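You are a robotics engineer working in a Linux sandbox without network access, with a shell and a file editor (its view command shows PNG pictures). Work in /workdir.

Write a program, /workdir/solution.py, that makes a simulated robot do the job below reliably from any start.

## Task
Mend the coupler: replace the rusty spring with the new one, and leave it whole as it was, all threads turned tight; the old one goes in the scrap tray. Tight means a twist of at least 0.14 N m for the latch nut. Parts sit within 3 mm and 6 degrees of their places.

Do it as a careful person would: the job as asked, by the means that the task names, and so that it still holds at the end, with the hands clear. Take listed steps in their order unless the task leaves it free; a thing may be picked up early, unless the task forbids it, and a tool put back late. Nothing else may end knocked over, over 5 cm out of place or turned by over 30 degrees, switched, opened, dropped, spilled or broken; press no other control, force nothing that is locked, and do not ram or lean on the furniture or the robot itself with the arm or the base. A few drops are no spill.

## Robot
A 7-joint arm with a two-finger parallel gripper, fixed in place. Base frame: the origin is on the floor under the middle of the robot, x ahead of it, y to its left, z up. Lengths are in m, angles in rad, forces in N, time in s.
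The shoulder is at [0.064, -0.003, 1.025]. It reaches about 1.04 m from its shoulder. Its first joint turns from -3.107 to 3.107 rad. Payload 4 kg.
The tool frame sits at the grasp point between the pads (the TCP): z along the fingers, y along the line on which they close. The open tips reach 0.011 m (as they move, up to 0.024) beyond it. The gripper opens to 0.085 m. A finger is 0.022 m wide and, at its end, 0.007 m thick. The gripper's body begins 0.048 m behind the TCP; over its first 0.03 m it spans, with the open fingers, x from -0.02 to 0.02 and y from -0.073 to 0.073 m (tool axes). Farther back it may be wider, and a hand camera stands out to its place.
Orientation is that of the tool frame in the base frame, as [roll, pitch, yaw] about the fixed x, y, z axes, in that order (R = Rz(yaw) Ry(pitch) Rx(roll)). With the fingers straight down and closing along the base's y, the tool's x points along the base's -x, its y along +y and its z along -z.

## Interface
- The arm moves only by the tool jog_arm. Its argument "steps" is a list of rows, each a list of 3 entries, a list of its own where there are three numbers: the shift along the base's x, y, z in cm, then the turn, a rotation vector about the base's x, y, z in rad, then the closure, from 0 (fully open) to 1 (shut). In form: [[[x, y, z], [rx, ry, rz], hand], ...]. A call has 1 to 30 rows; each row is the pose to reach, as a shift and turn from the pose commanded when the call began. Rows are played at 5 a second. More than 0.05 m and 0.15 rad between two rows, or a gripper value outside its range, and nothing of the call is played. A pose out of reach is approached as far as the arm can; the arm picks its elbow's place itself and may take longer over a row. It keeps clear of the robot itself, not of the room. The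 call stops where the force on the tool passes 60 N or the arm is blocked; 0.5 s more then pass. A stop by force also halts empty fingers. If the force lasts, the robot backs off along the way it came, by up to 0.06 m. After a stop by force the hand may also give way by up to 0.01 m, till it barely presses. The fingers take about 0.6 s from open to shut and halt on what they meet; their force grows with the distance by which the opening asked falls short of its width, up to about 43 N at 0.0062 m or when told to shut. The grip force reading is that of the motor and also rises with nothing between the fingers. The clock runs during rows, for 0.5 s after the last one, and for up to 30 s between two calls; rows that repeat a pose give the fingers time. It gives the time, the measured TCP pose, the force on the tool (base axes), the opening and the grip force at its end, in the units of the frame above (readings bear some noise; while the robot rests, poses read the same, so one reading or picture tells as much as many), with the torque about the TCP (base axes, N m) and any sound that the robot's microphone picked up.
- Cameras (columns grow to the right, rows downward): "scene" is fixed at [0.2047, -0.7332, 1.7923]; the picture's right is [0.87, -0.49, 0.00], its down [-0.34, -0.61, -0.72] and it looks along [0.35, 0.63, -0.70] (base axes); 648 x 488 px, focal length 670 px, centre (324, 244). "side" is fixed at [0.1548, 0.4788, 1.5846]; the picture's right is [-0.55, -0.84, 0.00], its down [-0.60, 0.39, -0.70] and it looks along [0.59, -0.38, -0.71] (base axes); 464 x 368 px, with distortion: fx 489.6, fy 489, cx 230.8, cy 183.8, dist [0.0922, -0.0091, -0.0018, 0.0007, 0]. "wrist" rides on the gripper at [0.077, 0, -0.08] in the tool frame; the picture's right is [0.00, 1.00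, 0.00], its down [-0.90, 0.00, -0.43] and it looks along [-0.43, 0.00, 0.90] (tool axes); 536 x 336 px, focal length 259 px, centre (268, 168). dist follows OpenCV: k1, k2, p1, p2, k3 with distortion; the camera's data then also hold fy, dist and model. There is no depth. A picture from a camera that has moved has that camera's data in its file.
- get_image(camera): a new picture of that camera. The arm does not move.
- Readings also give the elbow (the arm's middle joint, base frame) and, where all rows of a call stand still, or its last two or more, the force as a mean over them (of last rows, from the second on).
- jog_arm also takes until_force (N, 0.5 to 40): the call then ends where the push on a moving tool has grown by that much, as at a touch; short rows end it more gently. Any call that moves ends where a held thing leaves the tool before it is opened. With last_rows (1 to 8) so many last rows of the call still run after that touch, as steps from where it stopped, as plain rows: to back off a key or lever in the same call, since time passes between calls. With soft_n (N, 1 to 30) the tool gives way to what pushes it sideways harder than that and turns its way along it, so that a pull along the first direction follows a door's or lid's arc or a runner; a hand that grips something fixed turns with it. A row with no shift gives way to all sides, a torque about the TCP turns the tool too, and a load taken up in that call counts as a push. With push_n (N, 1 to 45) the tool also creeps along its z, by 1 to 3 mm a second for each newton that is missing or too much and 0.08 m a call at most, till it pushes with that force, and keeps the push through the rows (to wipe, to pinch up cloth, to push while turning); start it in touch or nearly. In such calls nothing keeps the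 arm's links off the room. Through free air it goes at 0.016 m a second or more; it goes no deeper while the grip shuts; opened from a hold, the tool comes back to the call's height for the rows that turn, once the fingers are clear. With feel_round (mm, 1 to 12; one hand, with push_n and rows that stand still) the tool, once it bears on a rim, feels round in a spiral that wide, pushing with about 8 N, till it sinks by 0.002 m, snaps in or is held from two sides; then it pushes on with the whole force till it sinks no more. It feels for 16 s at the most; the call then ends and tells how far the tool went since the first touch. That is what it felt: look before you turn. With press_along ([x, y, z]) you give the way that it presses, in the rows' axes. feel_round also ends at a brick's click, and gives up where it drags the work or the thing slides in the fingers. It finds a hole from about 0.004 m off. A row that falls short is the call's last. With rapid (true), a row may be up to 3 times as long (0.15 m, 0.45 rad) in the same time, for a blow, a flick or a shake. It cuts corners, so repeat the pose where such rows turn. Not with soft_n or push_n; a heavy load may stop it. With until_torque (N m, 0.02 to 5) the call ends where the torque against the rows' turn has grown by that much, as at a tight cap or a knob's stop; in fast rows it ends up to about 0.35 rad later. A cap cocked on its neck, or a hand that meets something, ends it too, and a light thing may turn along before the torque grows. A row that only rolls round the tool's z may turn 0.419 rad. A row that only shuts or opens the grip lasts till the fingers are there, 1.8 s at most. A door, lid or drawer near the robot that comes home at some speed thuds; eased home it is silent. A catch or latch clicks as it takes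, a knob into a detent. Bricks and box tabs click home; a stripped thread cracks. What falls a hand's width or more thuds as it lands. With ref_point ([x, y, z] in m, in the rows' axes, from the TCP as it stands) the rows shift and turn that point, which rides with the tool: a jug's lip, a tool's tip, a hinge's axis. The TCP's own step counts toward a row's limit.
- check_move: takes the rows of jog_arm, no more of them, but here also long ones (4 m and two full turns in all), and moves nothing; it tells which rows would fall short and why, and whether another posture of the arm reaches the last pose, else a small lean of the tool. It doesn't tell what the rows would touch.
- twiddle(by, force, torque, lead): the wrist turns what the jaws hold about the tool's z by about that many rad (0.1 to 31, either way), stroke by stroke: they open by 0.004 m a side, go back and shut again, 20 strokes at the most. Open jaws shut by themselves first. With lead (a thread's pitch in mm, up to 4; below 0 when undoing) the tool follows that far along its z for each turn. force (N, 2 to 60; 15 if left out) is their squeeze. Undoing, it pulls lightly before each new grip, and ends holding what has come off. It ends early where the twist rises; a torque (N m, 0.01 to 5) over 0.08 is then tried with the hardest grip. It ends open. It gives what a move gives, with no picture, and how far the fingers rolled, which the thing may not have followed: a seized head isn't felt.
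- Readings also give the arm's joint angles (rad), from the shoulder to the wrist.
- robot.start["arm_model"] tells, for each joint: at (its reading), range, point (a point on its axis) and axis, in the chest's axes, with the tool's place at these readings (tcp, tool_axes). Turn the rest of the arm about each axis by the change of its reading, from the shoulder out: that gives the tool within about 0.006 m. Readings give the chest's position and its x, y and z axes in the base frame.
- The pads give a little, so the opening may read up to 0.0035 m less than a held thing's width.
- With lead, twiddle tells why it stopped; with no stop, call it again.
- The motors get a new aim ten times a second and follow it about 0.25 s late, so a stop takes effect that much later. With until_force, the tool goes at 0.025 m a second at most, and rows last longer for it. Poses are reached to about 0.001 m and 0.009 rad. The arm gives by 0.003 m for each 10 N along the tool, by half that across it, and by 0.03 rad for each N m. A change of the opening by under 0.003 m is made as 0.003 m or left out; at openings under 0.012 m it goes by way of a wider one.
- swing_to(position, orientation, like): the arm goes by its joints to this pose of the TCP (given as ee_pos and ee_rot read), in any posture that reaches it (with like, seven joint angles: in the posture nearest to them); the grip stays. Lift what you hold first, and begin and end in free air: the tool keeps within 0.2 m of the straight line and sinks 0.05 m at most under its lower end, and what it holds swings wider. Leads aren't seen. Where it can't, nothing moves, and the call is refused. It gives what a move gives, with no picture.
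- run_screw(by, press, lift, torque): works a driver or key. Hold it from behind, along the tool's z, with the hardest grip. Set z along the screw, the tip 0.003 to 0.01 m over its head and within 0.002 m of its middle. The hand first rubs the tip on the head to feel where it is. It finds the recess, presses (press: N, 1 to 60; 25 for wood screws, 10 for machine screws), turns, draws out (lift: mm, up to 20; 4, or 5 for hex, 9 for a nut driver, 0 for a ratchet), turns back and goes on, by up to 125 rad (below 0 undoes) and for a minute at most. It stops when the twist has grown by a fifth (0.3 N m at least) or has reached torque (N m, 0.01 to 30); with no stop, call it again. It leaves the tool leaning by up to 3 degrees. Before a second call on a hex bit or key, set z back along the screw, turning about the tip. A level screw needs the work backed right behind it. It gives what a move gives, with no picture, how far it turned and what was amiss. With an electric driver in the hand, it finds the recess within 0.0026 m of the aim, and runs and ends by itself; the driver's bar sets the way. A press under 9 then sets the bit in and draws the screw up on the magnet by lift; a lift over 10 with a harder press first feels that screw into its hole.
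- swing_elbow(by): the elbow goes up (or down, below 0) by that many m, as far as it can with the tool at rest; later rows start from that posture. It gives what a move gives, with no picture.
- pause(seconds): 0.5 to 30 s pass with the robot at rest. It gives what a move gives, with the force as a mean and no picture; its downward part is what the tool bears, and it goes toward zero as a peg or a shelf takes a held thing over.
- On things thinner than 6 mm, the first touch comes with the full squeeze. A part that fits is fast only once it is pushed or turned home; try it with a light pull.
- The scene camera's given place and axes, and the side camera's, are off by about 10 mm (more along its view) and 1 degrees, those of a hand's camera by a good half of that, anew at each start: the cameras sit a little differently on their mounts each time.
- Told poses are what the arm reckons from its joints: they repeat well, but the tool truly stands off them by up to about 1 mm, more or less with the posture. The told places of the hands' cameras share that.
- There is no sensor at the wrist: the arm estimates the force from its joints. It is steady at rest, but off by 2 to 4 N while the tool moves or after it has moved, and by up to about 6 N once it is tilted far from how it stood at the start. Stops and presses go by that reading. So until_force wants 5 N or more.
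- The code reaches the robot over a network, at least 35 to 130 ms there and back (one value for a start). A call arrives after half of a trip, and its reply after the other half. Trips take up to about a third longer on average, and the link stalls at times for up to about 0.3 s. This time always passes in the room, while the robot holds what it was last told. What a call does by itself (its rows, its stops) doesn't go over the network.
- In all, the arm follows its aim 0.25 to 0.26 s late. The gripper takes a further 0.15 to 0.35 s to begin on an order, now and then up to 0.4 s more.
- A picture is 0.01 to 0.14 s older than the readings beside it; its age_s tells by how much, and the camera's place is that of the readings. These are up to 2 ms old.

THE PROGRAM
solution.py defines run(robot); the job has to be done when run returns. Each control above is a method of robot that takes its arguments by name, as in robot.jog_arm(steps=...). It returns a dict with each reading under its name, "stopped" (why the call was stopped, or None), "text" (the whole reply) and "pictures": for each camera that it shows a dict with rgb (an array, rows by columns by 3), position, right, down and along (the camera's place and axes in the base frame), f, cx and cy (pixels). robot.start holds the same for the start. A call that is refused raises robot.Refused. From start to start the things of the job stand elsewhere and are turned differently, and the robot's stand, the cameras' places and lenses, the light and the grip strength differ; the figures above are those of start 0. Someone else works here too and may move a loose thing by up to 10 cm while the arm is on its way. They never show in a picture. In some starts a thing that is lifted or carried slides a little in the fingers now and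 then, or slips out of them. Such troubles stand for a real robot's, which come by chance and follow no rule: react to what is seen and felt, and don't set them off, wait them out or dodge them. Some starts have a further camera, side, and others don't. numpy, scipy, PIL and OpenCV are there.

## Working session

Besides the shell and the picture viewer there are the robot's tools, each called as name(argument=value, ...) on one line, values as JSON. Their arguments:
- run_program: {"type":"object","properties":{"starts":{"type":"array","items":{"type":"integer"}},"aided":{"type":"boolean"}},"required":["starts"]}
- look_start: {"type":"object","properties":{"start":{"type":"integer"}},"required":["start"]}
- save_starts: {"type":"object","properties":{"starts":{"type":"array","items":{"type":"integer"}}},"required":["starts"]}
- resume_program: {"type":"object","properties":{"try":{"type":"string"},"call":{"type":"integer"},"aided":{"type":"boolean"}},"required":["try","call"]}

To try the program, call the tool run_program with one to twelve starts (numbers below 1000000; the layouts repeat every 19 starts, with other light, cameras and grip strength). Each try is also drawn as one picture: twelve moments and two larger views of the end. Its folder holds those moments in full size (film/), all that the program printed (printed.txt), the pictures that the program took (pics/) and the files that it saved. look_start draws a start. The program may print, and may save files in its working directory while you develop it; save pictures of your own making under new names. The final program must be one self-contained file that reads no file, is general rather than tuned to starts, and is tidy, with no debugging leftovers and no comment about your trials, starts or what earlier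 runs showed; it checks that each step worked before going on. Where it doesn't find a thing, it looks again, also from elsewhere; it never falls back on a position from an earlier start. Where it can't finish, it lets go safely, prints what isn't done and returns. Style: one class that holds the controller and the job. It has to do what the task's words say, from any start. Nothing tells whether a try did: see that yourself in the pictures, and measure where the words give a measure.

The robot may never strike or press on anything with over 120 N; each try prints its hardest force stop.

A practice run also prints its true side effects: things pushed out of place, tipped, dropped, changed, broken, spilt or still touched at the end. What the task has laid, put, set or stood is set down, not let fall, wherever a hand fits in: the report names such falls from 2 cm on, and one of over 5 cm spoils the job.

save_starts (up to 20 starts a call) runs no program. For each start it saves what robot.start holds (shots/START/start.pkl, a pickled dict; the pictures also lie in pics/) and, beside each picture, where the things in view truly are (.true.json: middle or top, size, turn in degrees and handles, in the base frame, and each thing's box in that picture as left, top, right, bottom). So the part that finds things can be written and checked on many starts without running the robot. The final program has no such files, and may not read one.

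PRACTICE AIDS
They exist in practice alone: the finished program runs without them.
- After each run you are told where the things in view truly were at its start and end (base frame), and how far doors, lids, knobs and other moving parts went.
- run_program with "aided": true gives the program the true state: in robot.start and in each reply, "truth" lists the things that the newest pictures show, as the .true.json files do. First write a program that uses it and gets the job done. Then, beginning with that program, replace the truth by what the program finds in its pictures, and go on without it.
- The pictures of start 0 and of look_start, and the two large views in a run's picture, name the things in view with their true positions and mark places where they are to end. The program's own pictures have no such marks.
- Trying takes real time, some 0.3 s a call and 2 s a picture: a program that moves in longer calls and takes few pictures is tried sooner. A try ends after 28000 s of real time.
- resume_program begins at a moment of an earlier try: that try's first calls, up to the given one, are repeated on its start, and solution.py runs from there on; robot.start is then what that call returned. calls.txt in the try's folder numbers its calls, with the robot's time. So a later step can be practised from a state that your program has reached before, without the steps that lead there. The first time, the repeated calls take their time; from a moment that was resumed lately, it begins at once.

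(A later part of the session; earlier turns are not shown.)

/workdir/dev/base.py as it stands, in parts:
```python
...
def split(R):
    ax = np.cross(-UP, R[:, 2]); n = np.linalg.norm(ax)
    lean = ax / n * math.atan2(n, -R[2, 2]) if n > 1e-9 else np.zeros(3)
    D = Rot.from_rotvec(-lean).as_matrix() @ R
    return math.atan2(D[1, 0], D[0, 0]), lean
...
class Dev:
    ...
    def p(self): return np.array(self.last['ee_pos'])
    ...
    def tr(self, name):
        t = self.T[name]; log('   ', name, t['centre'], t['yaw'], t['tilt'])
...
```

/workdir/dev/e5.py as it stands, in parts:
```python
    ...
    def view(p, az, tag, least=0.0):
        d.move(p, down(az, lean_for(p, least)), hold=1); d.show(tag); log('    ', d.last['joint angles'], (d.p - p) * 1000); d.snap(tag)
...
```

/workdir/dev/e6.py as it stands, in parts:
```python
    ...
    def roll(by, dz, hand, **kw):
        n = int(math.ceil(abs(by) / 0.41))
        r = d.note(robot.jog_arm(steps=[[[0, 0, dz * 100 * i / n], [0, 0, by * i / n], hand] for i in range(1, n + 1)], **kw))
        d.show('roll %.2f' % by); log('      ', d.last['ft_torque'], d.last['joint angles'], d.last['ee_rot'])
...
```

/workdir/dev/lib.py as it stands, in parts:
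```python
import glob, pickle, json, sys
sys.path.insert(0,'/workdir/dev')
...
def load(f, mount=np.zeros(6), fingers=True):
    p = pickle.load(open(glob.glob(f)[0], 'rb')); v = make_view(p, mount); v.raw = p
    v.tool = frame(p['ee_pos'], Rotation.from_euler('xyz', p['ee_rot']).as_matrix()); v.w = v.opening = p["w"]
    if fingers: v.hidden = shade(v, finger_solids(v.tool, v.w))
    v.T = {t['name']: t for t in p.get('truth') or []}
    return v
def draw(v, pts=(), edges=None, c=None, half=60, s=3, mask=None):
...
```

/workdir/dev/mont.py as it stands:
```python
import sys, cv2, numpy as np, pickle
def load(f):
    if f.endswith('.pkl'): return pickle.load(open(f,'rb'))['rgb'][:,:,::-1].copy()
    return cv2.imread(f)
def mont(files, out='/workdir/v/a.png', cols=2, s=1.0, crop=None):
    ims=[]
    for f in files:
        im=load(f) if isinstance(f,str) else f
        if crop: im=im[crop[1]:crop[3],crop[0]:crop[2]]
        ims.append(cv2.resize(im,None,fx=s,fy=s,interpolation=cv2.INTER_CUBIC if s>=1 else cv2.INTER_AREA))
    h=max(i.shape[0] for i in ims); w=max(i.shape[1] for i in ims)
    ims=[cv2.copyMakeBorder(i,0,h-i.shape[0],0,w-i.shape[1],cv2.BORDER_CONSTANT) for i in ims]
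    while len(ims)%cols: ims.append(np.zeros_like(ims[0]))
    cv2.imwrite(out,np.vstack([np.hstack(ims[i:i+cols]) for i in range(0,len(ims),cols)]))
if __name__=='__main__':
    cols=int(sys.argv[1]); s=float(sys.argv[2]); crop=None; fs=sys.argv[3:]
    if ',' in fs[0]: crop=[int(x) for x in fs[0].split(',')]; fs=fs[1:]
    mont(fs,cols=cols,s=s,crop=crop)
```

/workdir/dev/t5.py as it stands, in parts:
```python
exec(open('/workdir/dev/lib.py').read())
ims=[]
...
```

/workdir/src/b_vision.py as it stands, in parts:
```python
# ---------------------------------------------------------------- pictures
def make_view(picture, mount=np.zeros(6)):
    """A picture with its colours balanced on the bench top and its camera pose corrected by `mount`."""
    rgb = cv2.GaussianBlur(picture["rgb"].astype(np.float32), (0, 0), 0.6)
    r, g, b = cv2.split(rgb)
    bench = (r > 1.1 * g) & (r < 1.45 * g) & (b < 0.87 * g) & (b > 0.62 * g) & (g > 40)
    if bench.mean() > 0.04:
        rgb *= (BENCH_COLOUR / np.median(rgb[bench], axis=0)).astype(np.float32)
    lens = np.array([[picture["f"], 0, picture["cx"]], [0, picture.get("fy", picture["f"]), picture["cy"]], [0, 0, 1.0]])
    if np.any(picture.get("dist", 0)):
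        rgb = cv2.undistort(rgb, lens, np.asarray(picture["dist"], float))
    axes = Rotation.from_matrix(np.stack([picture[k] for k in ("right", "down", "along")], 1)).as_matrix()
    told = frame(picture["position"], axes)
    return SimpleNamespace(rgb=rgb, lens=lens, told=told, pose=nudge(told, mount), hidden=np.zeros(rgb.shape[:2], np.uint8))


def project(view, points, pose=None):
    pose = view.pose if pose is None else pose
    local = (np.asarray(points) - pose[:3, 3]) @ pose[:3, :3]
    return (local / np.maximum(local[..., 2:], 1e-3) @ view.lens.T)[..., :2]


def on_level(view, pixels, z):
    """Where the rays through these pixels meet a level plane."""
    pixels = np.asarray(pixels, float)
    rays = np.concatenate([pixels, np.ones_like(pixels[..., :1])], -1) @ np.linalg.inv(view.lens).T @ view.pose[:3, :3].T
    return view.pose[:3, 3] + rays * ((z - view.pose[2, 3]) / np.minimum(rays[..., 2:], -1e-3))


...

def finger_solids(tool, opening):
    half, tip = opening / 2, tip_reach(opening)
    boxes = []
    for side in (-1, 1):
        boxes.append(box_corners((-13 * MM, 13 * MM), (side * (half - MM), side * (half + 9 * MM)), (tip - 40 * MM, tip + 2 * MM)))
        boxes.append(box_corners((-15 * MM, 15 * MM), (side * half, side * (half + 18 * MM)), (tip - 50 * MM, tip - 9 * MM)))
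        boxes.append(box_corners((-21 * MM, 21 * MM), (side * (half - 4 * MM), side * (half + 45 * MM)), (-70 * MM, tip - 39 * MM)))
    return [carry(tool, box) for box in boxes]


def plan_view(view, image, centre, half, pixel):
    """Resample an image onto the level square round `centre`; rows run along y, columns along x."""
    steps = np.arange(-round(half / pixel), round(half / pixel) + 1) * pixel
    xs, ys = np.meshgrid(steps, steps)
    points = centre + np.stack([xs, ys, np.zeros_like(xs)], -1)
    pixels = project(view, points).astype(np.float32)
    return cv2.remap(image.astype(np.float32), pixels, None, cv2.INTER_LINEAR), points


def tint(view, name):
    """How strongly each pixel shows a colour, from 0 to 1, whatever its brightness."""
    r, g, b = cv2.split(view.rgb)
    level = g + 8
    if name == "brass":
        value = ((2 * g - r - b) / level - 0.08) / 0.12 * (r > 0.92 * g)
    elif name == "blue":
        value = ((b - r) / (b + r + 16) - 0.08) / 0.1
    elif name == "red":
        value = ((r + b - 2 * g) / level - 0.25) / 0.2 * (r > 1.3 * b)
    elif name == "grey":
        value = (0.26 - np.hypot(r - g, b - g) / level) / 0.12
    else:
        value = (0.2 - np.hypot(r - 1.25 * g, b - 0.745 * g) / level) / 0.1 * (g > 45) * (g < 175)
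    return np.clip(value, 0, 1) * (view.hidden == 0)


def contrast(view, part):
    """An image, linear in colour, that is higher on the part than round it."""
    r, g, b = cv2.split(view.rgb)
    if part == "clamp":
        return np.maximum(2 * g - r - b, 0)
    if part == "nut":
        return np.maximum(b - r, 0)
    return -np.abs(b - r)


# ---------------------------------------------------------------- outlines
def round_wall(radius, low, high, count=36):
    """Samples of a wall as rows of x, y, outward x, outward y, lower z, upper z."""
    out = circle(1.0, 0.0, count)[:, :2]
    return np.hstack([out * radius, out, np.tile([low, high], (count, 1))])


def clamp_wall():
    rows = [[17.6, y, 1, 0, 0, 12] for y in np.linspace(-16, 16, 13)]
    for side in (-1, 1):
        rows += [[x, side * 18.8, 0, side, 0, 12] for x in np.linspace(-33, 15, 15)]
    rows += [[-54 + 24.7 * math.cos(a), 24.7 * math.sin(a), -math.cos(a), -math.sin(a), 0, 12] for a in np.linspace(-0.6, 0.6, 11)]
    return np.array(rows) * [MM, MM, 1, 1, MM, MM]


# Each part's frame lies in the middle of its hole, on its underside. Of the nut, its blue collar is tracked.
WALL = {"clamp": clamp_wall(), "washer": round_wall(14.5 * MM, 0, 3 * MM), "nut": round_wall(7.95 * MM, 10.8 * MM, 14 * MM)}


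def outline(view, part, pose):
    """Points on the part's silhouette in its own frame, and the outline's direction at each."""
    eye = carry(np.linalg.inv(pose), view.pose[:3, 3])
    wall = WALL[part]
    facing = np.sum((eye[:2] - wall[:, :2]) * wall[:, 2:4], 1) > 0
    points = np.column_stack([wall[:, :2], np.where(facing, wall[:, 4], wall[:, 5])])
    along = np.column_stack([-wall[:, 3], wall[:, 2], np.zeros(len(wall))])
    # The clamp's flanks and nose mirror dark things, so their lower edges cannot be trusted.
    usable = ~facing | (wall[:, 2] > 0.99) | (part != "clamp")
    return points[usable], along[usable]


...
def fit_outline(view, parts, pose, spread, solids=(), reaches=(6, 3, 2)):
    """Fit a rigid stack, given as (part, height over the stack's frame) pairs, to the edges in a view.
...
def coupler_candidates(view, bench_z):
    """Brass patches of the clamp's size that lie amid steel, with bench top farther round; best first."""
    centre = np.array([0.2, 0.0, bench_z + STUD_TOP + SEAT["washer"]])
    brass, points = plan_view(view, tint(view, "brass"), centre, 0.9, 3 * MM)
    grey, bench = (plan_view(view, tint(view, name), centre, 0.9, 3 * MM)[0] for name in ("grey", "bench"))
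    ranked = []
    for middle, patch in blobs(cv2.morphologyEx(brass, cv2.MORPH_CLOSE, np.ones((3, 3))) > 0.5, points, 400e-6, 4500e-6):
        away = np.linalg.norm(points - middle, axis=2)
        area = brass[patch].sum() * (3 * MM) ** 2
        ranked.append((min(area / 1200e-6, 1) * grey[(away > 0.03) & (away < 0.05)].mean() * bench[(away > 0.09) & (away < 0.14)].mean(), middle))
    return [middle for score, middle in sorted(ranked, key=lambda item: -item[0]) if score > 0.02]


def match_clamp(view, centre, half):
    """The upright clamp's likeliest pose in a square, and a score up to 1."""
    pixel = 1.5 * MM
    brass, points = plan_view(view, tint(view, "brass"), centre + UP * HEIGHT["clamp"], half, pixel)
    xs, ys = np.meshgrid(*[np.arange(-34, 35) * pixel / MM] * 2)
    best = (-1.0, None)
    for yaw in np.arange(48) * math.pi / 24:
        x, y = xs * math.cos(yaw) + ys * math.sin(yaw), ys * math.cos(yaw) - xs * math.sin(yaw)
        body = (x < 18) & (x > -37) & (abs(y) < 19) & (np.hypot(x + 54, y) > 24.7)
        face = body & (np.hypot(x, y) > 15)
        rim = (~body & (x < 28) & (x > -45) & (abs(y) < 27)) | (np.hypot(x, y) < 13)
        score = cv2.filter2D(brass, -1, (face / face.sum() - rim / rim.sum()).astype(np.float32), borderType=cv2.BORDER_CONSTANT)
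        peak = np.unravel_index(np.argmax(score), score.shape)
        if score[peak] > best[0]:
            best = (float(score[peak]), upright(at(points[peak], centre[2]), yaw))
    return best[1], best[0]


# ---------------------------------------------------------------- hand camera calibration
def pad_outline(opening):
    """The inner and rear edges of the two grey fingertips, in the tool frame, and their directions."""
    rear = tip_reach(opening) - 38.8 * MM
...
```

```bash
cd /workdir; cp -r src src0; cat > src/a_head.py <<'EOF'
"""Mend the ball coupler: swap its rusty latch spring for the new one.

On the coupler's stud sit, from the bottom up: spring, clamp, washer, nut. The stud's frame has its
origin on top of the stud and its x toward the coupler's tail. A part's frame has its origin in the
middle of its hole, on its underside.
"""
import math
from types import SimpleNamespace

import cv2
import numpy as np
from scipy.ndimage import map_coordinates
from scipy.optimize import least_squares
from scipy.spatial.transform import Rotation

MM = 0.001
UP = np.array([0.0, 0.0, 1.0])

# The arm: its shoulder, the hand's length from the wrist to the TCP, and how far the wrist may go.
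SHOULDER = np.array([0.06, 0.0, 1.025])
HAND_LENGTH = 0.3095
WRIST_REACH = 0.72
FULL_OPENING = 85 * MM

# The bench's height is a first guess that a touch on the stud corrects.
BENCH_Z = 0.740
BENCH_COLOUR = np.array([137.5, 110.0, 82.0])
STUD_TOP = 117 * MM
TRAY_FLOOR = 4 * MM
PITCH_MM = 1.5
TIGHT_TORQUE = 0.3

# Each part's size, where its underside sits below the stud's top, and how far above its underside the fingertips grip it.
PARTS = {
    "old spring": SimpleNamespace(width=17.6 * MM, height=34 * MM, seat=-67 * MM, grip=18 * MM, opening=30 * MM),
    "new spring": SimpleNamespace(width=17.6 * MM, height=34 * MM, seat=-67 * MM, grip=18 * MM, opening=32 * MM),
    "clamp": SimpleNamespace(width=38 * MM, height=12 * MM, seat=-33 * MM, grip=2 * MM, opening=50 * MM),
    "washer": SimpleNamespace(width=30 * MM, height=3 * MM, seat=-21 * MM, grip=0.5 * MM, opening=42 * MM),
    "nut": SimpleNamespace(width=19 * MM, height=14 * MM, seat=-18 * MM, grip=2.3 * MM, opening=32 * MM),
}

# The coupler as boxes (lower and upper corner, mm, in the stud's frame): base plate, cup, channel floor, walls, stud.
COUPLER = np.array([[[-111, -55, -117], [146, 55, -106]], [[-96, -37, -106], [-21, 37, -35]], [[-21, -38, -106], [150, 38, -67]],
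                    [[-58, -38, -67], [45, -33, -35]], [[-58, 33, -67], [45, 38, -35]],
                    [[45, -38, -67], [150, -33, -13]], [[45, 33, -67], [150, 38, -13]], [[-5, -5, -67], [5, 5, 0]]]) * MM


# ---------------------------------------------------------------- geometry
def wrap(angle, period=2 * math.pi):
    return (angle + period / 2) % period - period / 2


def heading(angle):
    return np.array([math.cos(angle), math.sin(angle), 0.0])


def bearing(point):
    """The direction of a point as seen from the shoulder."""
    return math.atan2(point[1] - SHOULDER[1], point[0] - SHOULDER[0])


def apart(one, other):
    """Level distance between points."""
    return np.linalg.norm((np.asarray(one) - other)[..., :2], axis=-1)


def at(point, z):
    return np.array([point[0], point[1], z])


def turn(vector):
    return Rotation.from_rotvec(vector).as_matrix()


def turn_between(start, end):
    return Rotation.from_matrix(end[:3, :3] @ start[:3, :3].T).as_rotvec()


def swing(start, end):
    """The shortest rotation vector from one unit vector to another."""
    axis = np.cross(start, end)
    size = np.linalg.norm(axis)
    return axis / size * math.atan2(size, start @ end) if size > 1e-9 else np.zeros(3)


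def frame(position, axes=None):
    pose = np.eye(4)
    pose[:3, 3] = position
    if axes is not None:
        pose[:3, :3] = axes
    return pose


def upright(position, yaw=0.0):
    return frame(position, turn(UP * yaw))


def shifted(pose, shift):
    return frame(shift) @ pose


def nudge(pose, step):
    """The pose after a shift and a turn (six numbers) in its own axes."""
    return pose @ frame(step[:3], turn(step[3:]))


def carry(pose, points):
    return np.asarray(points) @ pose[:3, :3].T + pose[:3, 3]


def yaw_of(pose):
    return math.atan2(pose[1, 0], pose[0, 0])


def box_corners(xs, ys, zs):
    return np.array([[x, y, z] for x in xs for y in ys for z in zs])


def circle(radius, z, count=24):
    angles = np.arange(count) * 2 * math.pi / count
    return np.stack([radius * np.cos(angles), radius * np.sin(angles), np.full(count, z)], 1)


def cylinder(radius, low, high):
    return np.vstack([circle(radius, low), circle(radius, high)])


# ---------------------------------------------------------------- the hand
def tool_pose(position, azimuth, lean=(0.0, 0.0, 0.0)):
    """Fingers down with the camera toward `azimuth`, then leant by a rotation vector."""
    c, s = math.cos(azimuth), math.sin(azimuth)
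    return frame(position, turn(lean) @ np.array([[c, s, 0.0], [s, -c, 0.0], [0.0, 0.0, -1.0]]))


def azimuth_and_lean(tool):
    lean = swing(-UP, tool[:3, 2])
    return yaw_of(turn(-lean) @ tool[:3, :3]), lean


def outward_lean(position, angle):
    return np.cross(-UP, heading(bearing(position))) * angle


def reachable(tool):
    return np.linalg.norm(tool[:3, 3] - HAND_LENGTH * tool[:3, 2] - SHOULDER) <= WRIST_REACH


def within_reach(tool):
    """The same tool pose, leant outward about the TCP as far as the arm needs."""
    for angle in np.arange(0, 1.0, 0.01):
        leant = frame(tool[:3, 3], turn(outward_lean(tool[:3, 3], angle)) @ tool[:3, :3])
        if reachable(leant):
            break
    return leant


def tip_reach(opening):
    """How far the fingertips stand beyond the TCP."""
    return MM * float(np.interp(opening / MM, [0, 15, 25, 35, 45, 60, 85], [24.5, 24.6, 24.3, 23.4, 22.2, 19.2, 11.3]))


def finger_solids(tool, opening):
    """Boxes that enclose the fingers as the hand camera sees them."""
    half, tip = opening / 2, tip_reach(opening)
    boxes = []
    for side in (-1, 1):
        boxes.append(box_corners((-13 * MM, 13 * MM), (side * (half - MM), side * (half + 9 * MM)), (tip - 40 * MM, tip + 2 * MM)))
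        boxes.append(box_corners((-15 * MM, 15 * MM), (side * half, side * (half + 18 * MM)), (tip - 50 * MM, tip - 9 * MM)))
        boxes.append(box_corners((-21 * MM, 21 * MM), (side * (half - 4 * MM), side * (half + 45 * MM)), (-70 * MM, tip - 39 * MM)))
    return [carry(tool, box) for box in boxes]


def hand_points(opening):
    """Points on the outside of the fingers, the gripper's body and the camera, in the tool frame."""
    half, tip = opening / 2 / MM, tip_reach(opening) / MM
    sections = [(tip, 11, half + 7), (tip - 12, 13, half + 15), (tip - 26, 13, half + 16), (tip - 42, 16, half + 22),
                (-33, 19, 41 + 0.7 * half), (-48, 20, 50 + 0.54 * half), (-63, 30, 58 + 0.37 * half), (-78, 38, 64 + 0.22 * half)]
    points = [box_corners((-x, 0, x), (-y, -half, half, y), (z,)) for z, x, y in sections]
    points += [box_corners((50, 80, 105), (-45, 0, 45), (-62,)), circle(48, -110), circle(48, -180)]
    return np.vstack(points) * MM
EOF
python3 - <<'EOF'
s=open('/workdir/src/b_vision.py').read()
a=s.index('def make_view'); b=s.index('def project')
s=s[:a]+'''def colour_gains(picture):
    """Factors on red, green and blue that give the bench top its usual colour."""
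    r, g, b = cv2.split(picture["rgb"].astype(np.float32))
    bench = (r > 1.1 * g) & (r < 1.45 * g) & (b < 0.87 * g) & (b > 0.62 * g) & (g > 40)
    return BENCH_COLOUR / np.median(picture["rgb"][bench], axis=0) if bench.mean() > 0.04 else np.ones(3)


def make_view(picture, gains, mount=np.zeros(6)):
    """A picture with its colours balanced, its lens straightened and its camera pose corrected by `mount`."""
    rgb = cv2.GaussianBlur((picture["rgb"] * gains).astype(np.float32), (0, 0), 0.6)
    lens = np.array([[picture["f"], 0, picture["cx"]], [0, picture.get("fy", picture["f"]), picture["cy"]], [0, 0, 1.0]])
    if np.any(picture.get("dist", 0)):
        rgb = cv2.undistort(rgb, lens, np.asarray(picture["dist"], float))
    axes = Rotation.from_matrix(np.stack([picture[k] for k in ("right", "down", "along")], 1)).as_matrix()
    told = frame(picture["position"], axes)
    return SimpleNamespace(rgb=rgb, lens=lens, told=told, pose=nudge(told, mount), hidden=np.zeros(rgb.shape[:2], np.uint8))


'''+s[b:]
a=s.index('def finger_solids'); b=s.index('def plan_view'); s=s[:a]+s[b:]
s=s.replace('SEAT["washer"]','PARTS["washer"].seat').replace('HEIGHT["clamp"]','PARTS["clamp"].height')
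open('/workdir/src/b_vision.py','w').write(s)
l=open('/workdir/dev/lib.py').read()
l=l.replace("v = make_view(p, mount); v.raw = p","g = glob.glob(os.path.dirname(glob.glob(f)[0]) + '/*_over*.pkl'); v = make_view(p, p['gains'] if 'gains' in p else colour_gains(pickle.load(open(g[0], 'rb')) if g and '006' in f else p), p.get('mount', mount) if not np.any(mount) else mount); v.raw = p").replace('import glob,','import os, glob,')
open('/workdir/dev/lib.py','w').write(l)
EOF
cat > dev/t6.py <<'EOF'
exec(open('/workdir/dev/lib.py').read())
M=pickle.load(open('dev/mounts.pkl','rb')); ims=[]
for s,k in [(0,'00'),(4,'00'),(1,'06'),(5,'07'),(14,'08'),(7,'05')]:
    v=load(f'runs/006_start{s}/{k}*.pkl',M[s])
    im=np.zeros(v.rgb.shape)
    for n,c in dict(bench=(60,90,120),blue=(200,60,0),red=(0,0,220),brass=(0,220,220),grey=(150,150,150)).items(): im+=tint(v,n)[...,None]*np.array(c)
    ims.append(np.clip(im,0,255).astype(np.uint8))
mont(ims,cols=3)
EOF
python3 dev/t6.py
```

```text
(no output)
```

View /workdir/v/a.png

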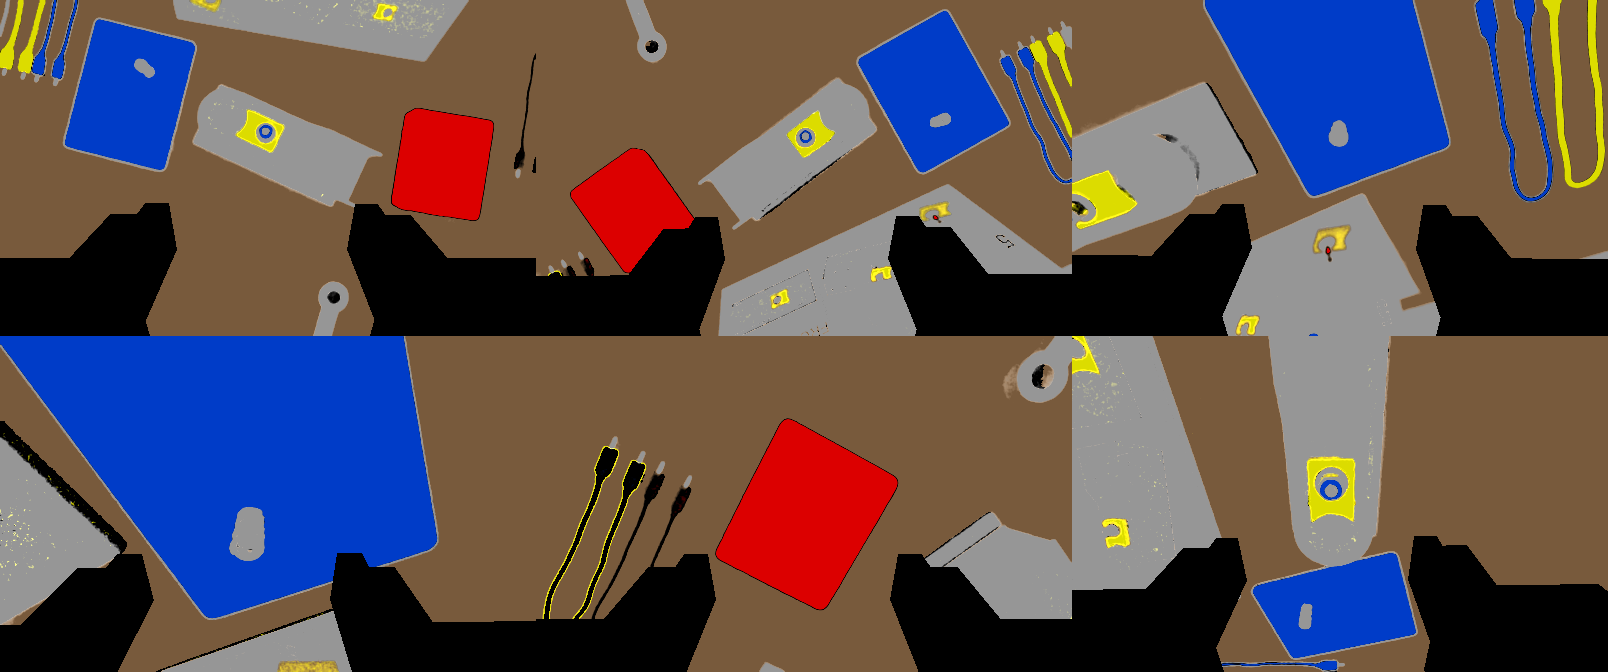

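```bash
cd /workdir; python3 - <<'EOF'
s=open('/workdir/src/b_vision.py').read()
s=s.replace('''    elif name == "red":
        value = ((r + b - 2 * g) / level - 0.25) / 0.2 * (r > 1.3 * b)
''','''    elif name == "red":
        value = ((r + b - 2 * g) / level - 0.25) / 0.2 * (r > 1.3 * b) * (b > 0.82 * g)
    elif name == "rust":
        value = ((r - g) / level - 0.32) / 0.14 * (b < 0.82 * g)
''')
s=s.replace('''        return np.maximum(b - r, 0)
    return -np.abs(b - r)
''','''        return np.maximum(b - r, 0)
    if part == "new spring":
        return cv2.morphologyEx(-np.abs(b - r), cv2.MORPH_CLOSE, np.ones((3, 3)))
    if part == "old spring":
        return cv2.morphologyEx(40 * tint(view, "rust"), cv2.MORPH_CLOSE, np.ones((3, 3)))
    return -np.abs(b - r)
''')
s=s.replace('''WALL = {"clamp": clamp_wall(), "washer": round_wall(14.5 * MM, 0, 3 * MM), "nut": round_wall(7.95 * MM, 10.8 * MM, 14 * MM)}
''','''WALL = {"clamp": clamp_wall(), "washer": round_wall(14.5 * MM, 0, 3 * MM), "nut": round_wall(7.95 * MM, 10.8 * MM, 14 * MM),
        "new spring": round_wall(8.5 * MM, 1 * MM, 33 * MM), "old spring": round_wall(8.5 * MM, 1 * MM, 33 * MM)}
''').replace("# Each part's frame lies in the middle of its hole, on its underside. Of the nut, its blue collar is tracked.","# Of the nut, its blue collar is tracked.")
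s=s.replace('''    # The clamp's flanks and nose''','''    for k in np.flatnonzero(facing != np.roll(facing, 1)) if "spring" in part else ():
        points = np.vstack([points, [[*wall[k, :2], z] for z in np.linspace(*wall[k, 4:], 10)]])
        along = np.vstack([along, np.tile(-UP if facing[k] else UP, (10, 1))])
    if part != "clamp":
        return points, along
    # The clamp's flanks and nose''').replace(''' | (wall[:, 2] > 0.99) | (part != "clamp")''',''' | (wall[:, 2] > 0.99)''')
s=s.replace('''

# ---------------------------------------------------------------- hand camera calibration''','''

def hull_middle(hull):
    moments = cv2.moments(hull)
    return np.array([moments["m10"], moments["m01"]]) / max(moments["m00"], 1e-6)


def match_silhouette(view, hull, solid, poses):
    """Of these poses, each slid on its level onto a convex outline, the one whose solid fills it best, and the overlap."""
    best = (0.0, poses[0])
    for pose in poses:
        level = carry(pose, solid)[:, 2].mean()
        for _ in range(3):
            model = cv2.convexHull(project(view, carry(pose, solid)).astype(np.float32))
            shift = on_level(view, hull_middle(hull), level) - on_level(view, hull_middle(model), level)
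            pose = shifted(pose, shift)
        common = cv2.intersectConvexConvex(hull, model)[0]
        overlap = common / max(cv2.contourArea(hull) + cv2.contourArea(model) - common, 1e-6)
        best = max(best, (overlap, pose), key=lambda item: item[0])
    return best[1], best[0]


def patches(view, mask, level, smallest, largest):
    """Convex outlines and places of the compact patches in a mask whose area, face on, lies in a range."""
    found = []
    for contour in cv2.findContours(mask.astype(np.uint8), cv2.RETR_EXTERNAL, cv2.CHAIN_APPROX_NONE)[0]:
        hull = cv2.convexHull(contour).astype(np.float32)
        place = on_level(view, hull_middle(hull), level)
        scale = (place - view.pose[:3, 3]) @ view.pose[:3, 2] / view.lens[0, 0]
        if smallest < cv2.contourArea(hull) * scale ** 2 < largest and cv2.contourArea(contour) > 0.7 * cv2.contourArea(hull):
            found.append((hull, place))
    return found


def part_mask(view, part):
    """The pixels that have the part's colour."""
    small, large = cv2.getStructuringElement(cv2.MORPH_ELLIPSE, (3, 3)), cv2.getStructuringElement(cv2.MORPH_ELLIPSE, (5, 5))
    mask = (tint(view, {"nut": "blue", "old spring": "rust", "clamp": "brass"}.get(part, "grey")) > 0.5).astype(np.uint8)
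    if part == "nut":
        return cv2.morphologyEx(mask, cv2.MORPH_CLOSE, small)
    return cv2.morphologyEx(cv2.morphologyEx(mask, cv2.MORPH_CLOSE, small), cv2.MORPH_OPEN, large)


def spot(view, part, support):
    """The part's possible resting poses in a view, each with a score up to 1; `support` gives the surface's height at a place."""
    found = []
    area = PARTS[part].width ** 2
    for hull, place in patches(view, part_mask(view, part), support(view.pose[:3, 3]) + 12 * MM, 0.3 * area, 3.5 * area):
        foot = at(place, support(place))
        if part == "clamp":
            pose, score = match_clamp(view, foot, 0.07)
        else:
            poses = [upright(foot)]
            if "spring" in part:
                lying = frame(UP * PARTS[part].width / 2, turn([0, math.pi / 2, 0]))
                poses += [upright(foot, yaw) @ lying for yaw in np.arange(24) * math.pi / 24]
            wall = WALL[part]
            solid = np.vstack([wall[:, [0, 1, 4]], wall[:, [0, 1, 5]]])
            pose, score = match_silhouette(view, hull, solid, poses)
        if score > 0.55:
            spread = [3 * MM, 3 * MM, 1e-5, 1e-5, 1e-5, 0.15] if pose[2, 2] > 0.5 else [1e-5, 3 * MM, 3 * MM, 0.15, 1e-5, 1e-5]
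            pose, share, _ = fit_outline(view, [(part, 0)], pose, spread, reaches=(3, 2))
            found.append((min(score, share), pose))
    return sorted(found, key=lambda item: -item[0])


def find_tray(view, bench_z):
    """Middle, yaw and half sides of the red tray's rim, or None where it isn't seen whole."""
    for hull, _ in patches(view, tint(view, "red") > 0.5, bench_z, 0.010, 0.035):
        middle, sides, angle = cv2.minAreaRect(on_level(view, hull[:, 0], bench_z + 22 * MM)[:, :2].astype(np.float32))
        if 0.115 < min(sides) < 0.145 and 0.145 < max(sides) < 0.18:
            return SimpleNamespace(pose=upright(at(middle, bench_z + TRAY_FLOOR), math.radians(angle)), half=np.array(sides) / 2)
    return None


# ---------------------------------------------------------------- hand camera calibration''')
open('/workdir/src/b_vision.py','w').write(s)
EOF
cat > dev/t7.py <<'EOF'
exec(open('/workdir/dev/lib.py').read())
import time
M=pickle.load(open('dev/mounts.pkl','rb')); ims=[]
for s in M:
    T=json.load(open(f'runs/006_start{s}/truth1.json')); sp=np.array(T['new spring']['centre'])
    for k in ('00','01','06','07','08'):
        v=load(f'runs/006_start{s}/{k}*.pkl',M[s]); t0=time.time()
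        F=spot(v,'new spring',lambda p:.744); tr=find_tray(v,.74)
        print(s,k,[('%.2f'%sc,(v.tool[:3,:3].T@(carry(p,UP*.017)-sp)*1000).round(1).tolist(),int(p[2,2]>.5)) for sc,p in F],'tray',tr and ((tr.pose[:2,3]-T['scrap']['top'][:2])*1000,tr.half*2000),'%.2f'%(time.time()-t0))
        if k=='07' and F:
            p,sh,e=fit_outline(v,[('new spring',0)],F[0][1],[.003,.003,1e-5,1e-5,1e-5,1e-5])
            ims.append(draw(v,project(v,carry(p,outline(v,'new spring',p)[0])),e,half=40,s=4))
mont(ims,cols=6,s=.85)
EOF
python3 dev/t7.py
```

```text
0 00 [('0.91', [2.2, 1.9, 1.0], 1)] tray (array([ 2.67, -6.59]), array([163.66, 131.94])) 0.02
0 01 [] tray (array([ 1.23, -7.32]), array([165.37, 130.16])) 0.01
0 06 [('0.77', [0.5, 2.7, 0.1], 1)] tray None 0.01
0 07 [('0.70', [0.9, 1.6, 0.2], 1)] tray None 0.02
0 08 [] tray (array([ 3.  , -1.75]), array([145.19, 117.6 ])) 0.01
1 00 [('0.89', [-1.1, 1.6, -0.5], 1)] tray (array([-2.81, -0.92]), array([123.24, 163.59])) 0.02
1 01 [('0.88', [-1.2, 1.7, -0.0], 1)] tray None 0.01
1 06 [('0.77', [-1.5, 0.3, -0.0], 1)] tray None 0.02
1 07 [('0.73', [-0.8, 0.6, -0.0], 1)] tray None 0.02
1 08 [('0.32', [161.1, -229.2, 58.0], 0)] tray (array([0.27, 0.36]), array([133.87, 162.72])) 0.01
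4 00 [('0.93', [-1.0, 2.8, -0.5], 1)] tray (array([-2.41,  4.18]), array([162.6 , 131.93])) 0.02
4 01 [('0.93', [-0.5, 3.1, 0.0], 1)] tray (array([-4.59,  8.79]), array([165.12, 133.59])) 0.02
4 06 [('0.89', [-2.9, 1.1, -0.3], 1)] tray None 0.02
4 07 [('0.71', [-2.5, 0.7, -0.0], 1)] tray None 0.02
4 08 [] tray (array([-2.24, -0.19]), array([164.77, 133.14])) 0.01
5 00 [('0.90', [-2.9, 1.1, -1.3], 1)] tray (array([-4.8 ,  1.93]), array([164.34, 132.75])) 0.02
5 01 [('0.89', [-2.3, 1.3, -0.0], 1)] tray (array([-7.5 ,  2.42]), array([164.94, 141.33])) 0.02
5 06 [('0.89', [-2.1, 0.5, -0.0], 1)] tray None 0.02
5 07 [('0.71', [-1.6, 0.8, -0.0], 1)] tray None 0.02
5 08 [] tray (array([0.56, 1.81]), array([156.45, 133.25])) 0.01
7 00 [('0.93', [0.2, -1.6, 0.1], 1)] tray (array([6.22, 5.49]), array([132.8 , 164.39])) 0.02
7 01 [('0.92', [-0.5, -0.9, 0.0], 1), ('0.20', [-106.3, -33.8, -0.4], 1)] tray (array([-7.2 , -4.96]), array([115.21, 159.64])) 0.02
7 06 [('0.88', [-1.5, -1.4, 0.0], 1)] tray None 0.02
7 07 [('0.82', [-1.9, -1.1, -0.0], 1)] tray None 0.02
7 08 [] tray (array([0.41, 2.63]), array([133.51, 163.56])) 0.01
14 00 [('0.91', [0.6, 1.5, 0.3], 1)] tray (array([1.64, 4.22]), array([132.78, 164.31])) 0.02
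14 01 [('0.90', [0.6, 1.8, 0.0], 1)] tray None 0.02
14 06 [('0.80', [0.9, -1.1, 0.0], 1), ('0.02', [-203.7, -281.7, 8.0], 0)] tray None 0.03
14 07 [('0.70', [0.7, -1.0, 0.0], 1)] tray None 0.02
14 08 [] tray (array([-0.24, -0.05]), array([133.87, 164.52])) 0.01
```

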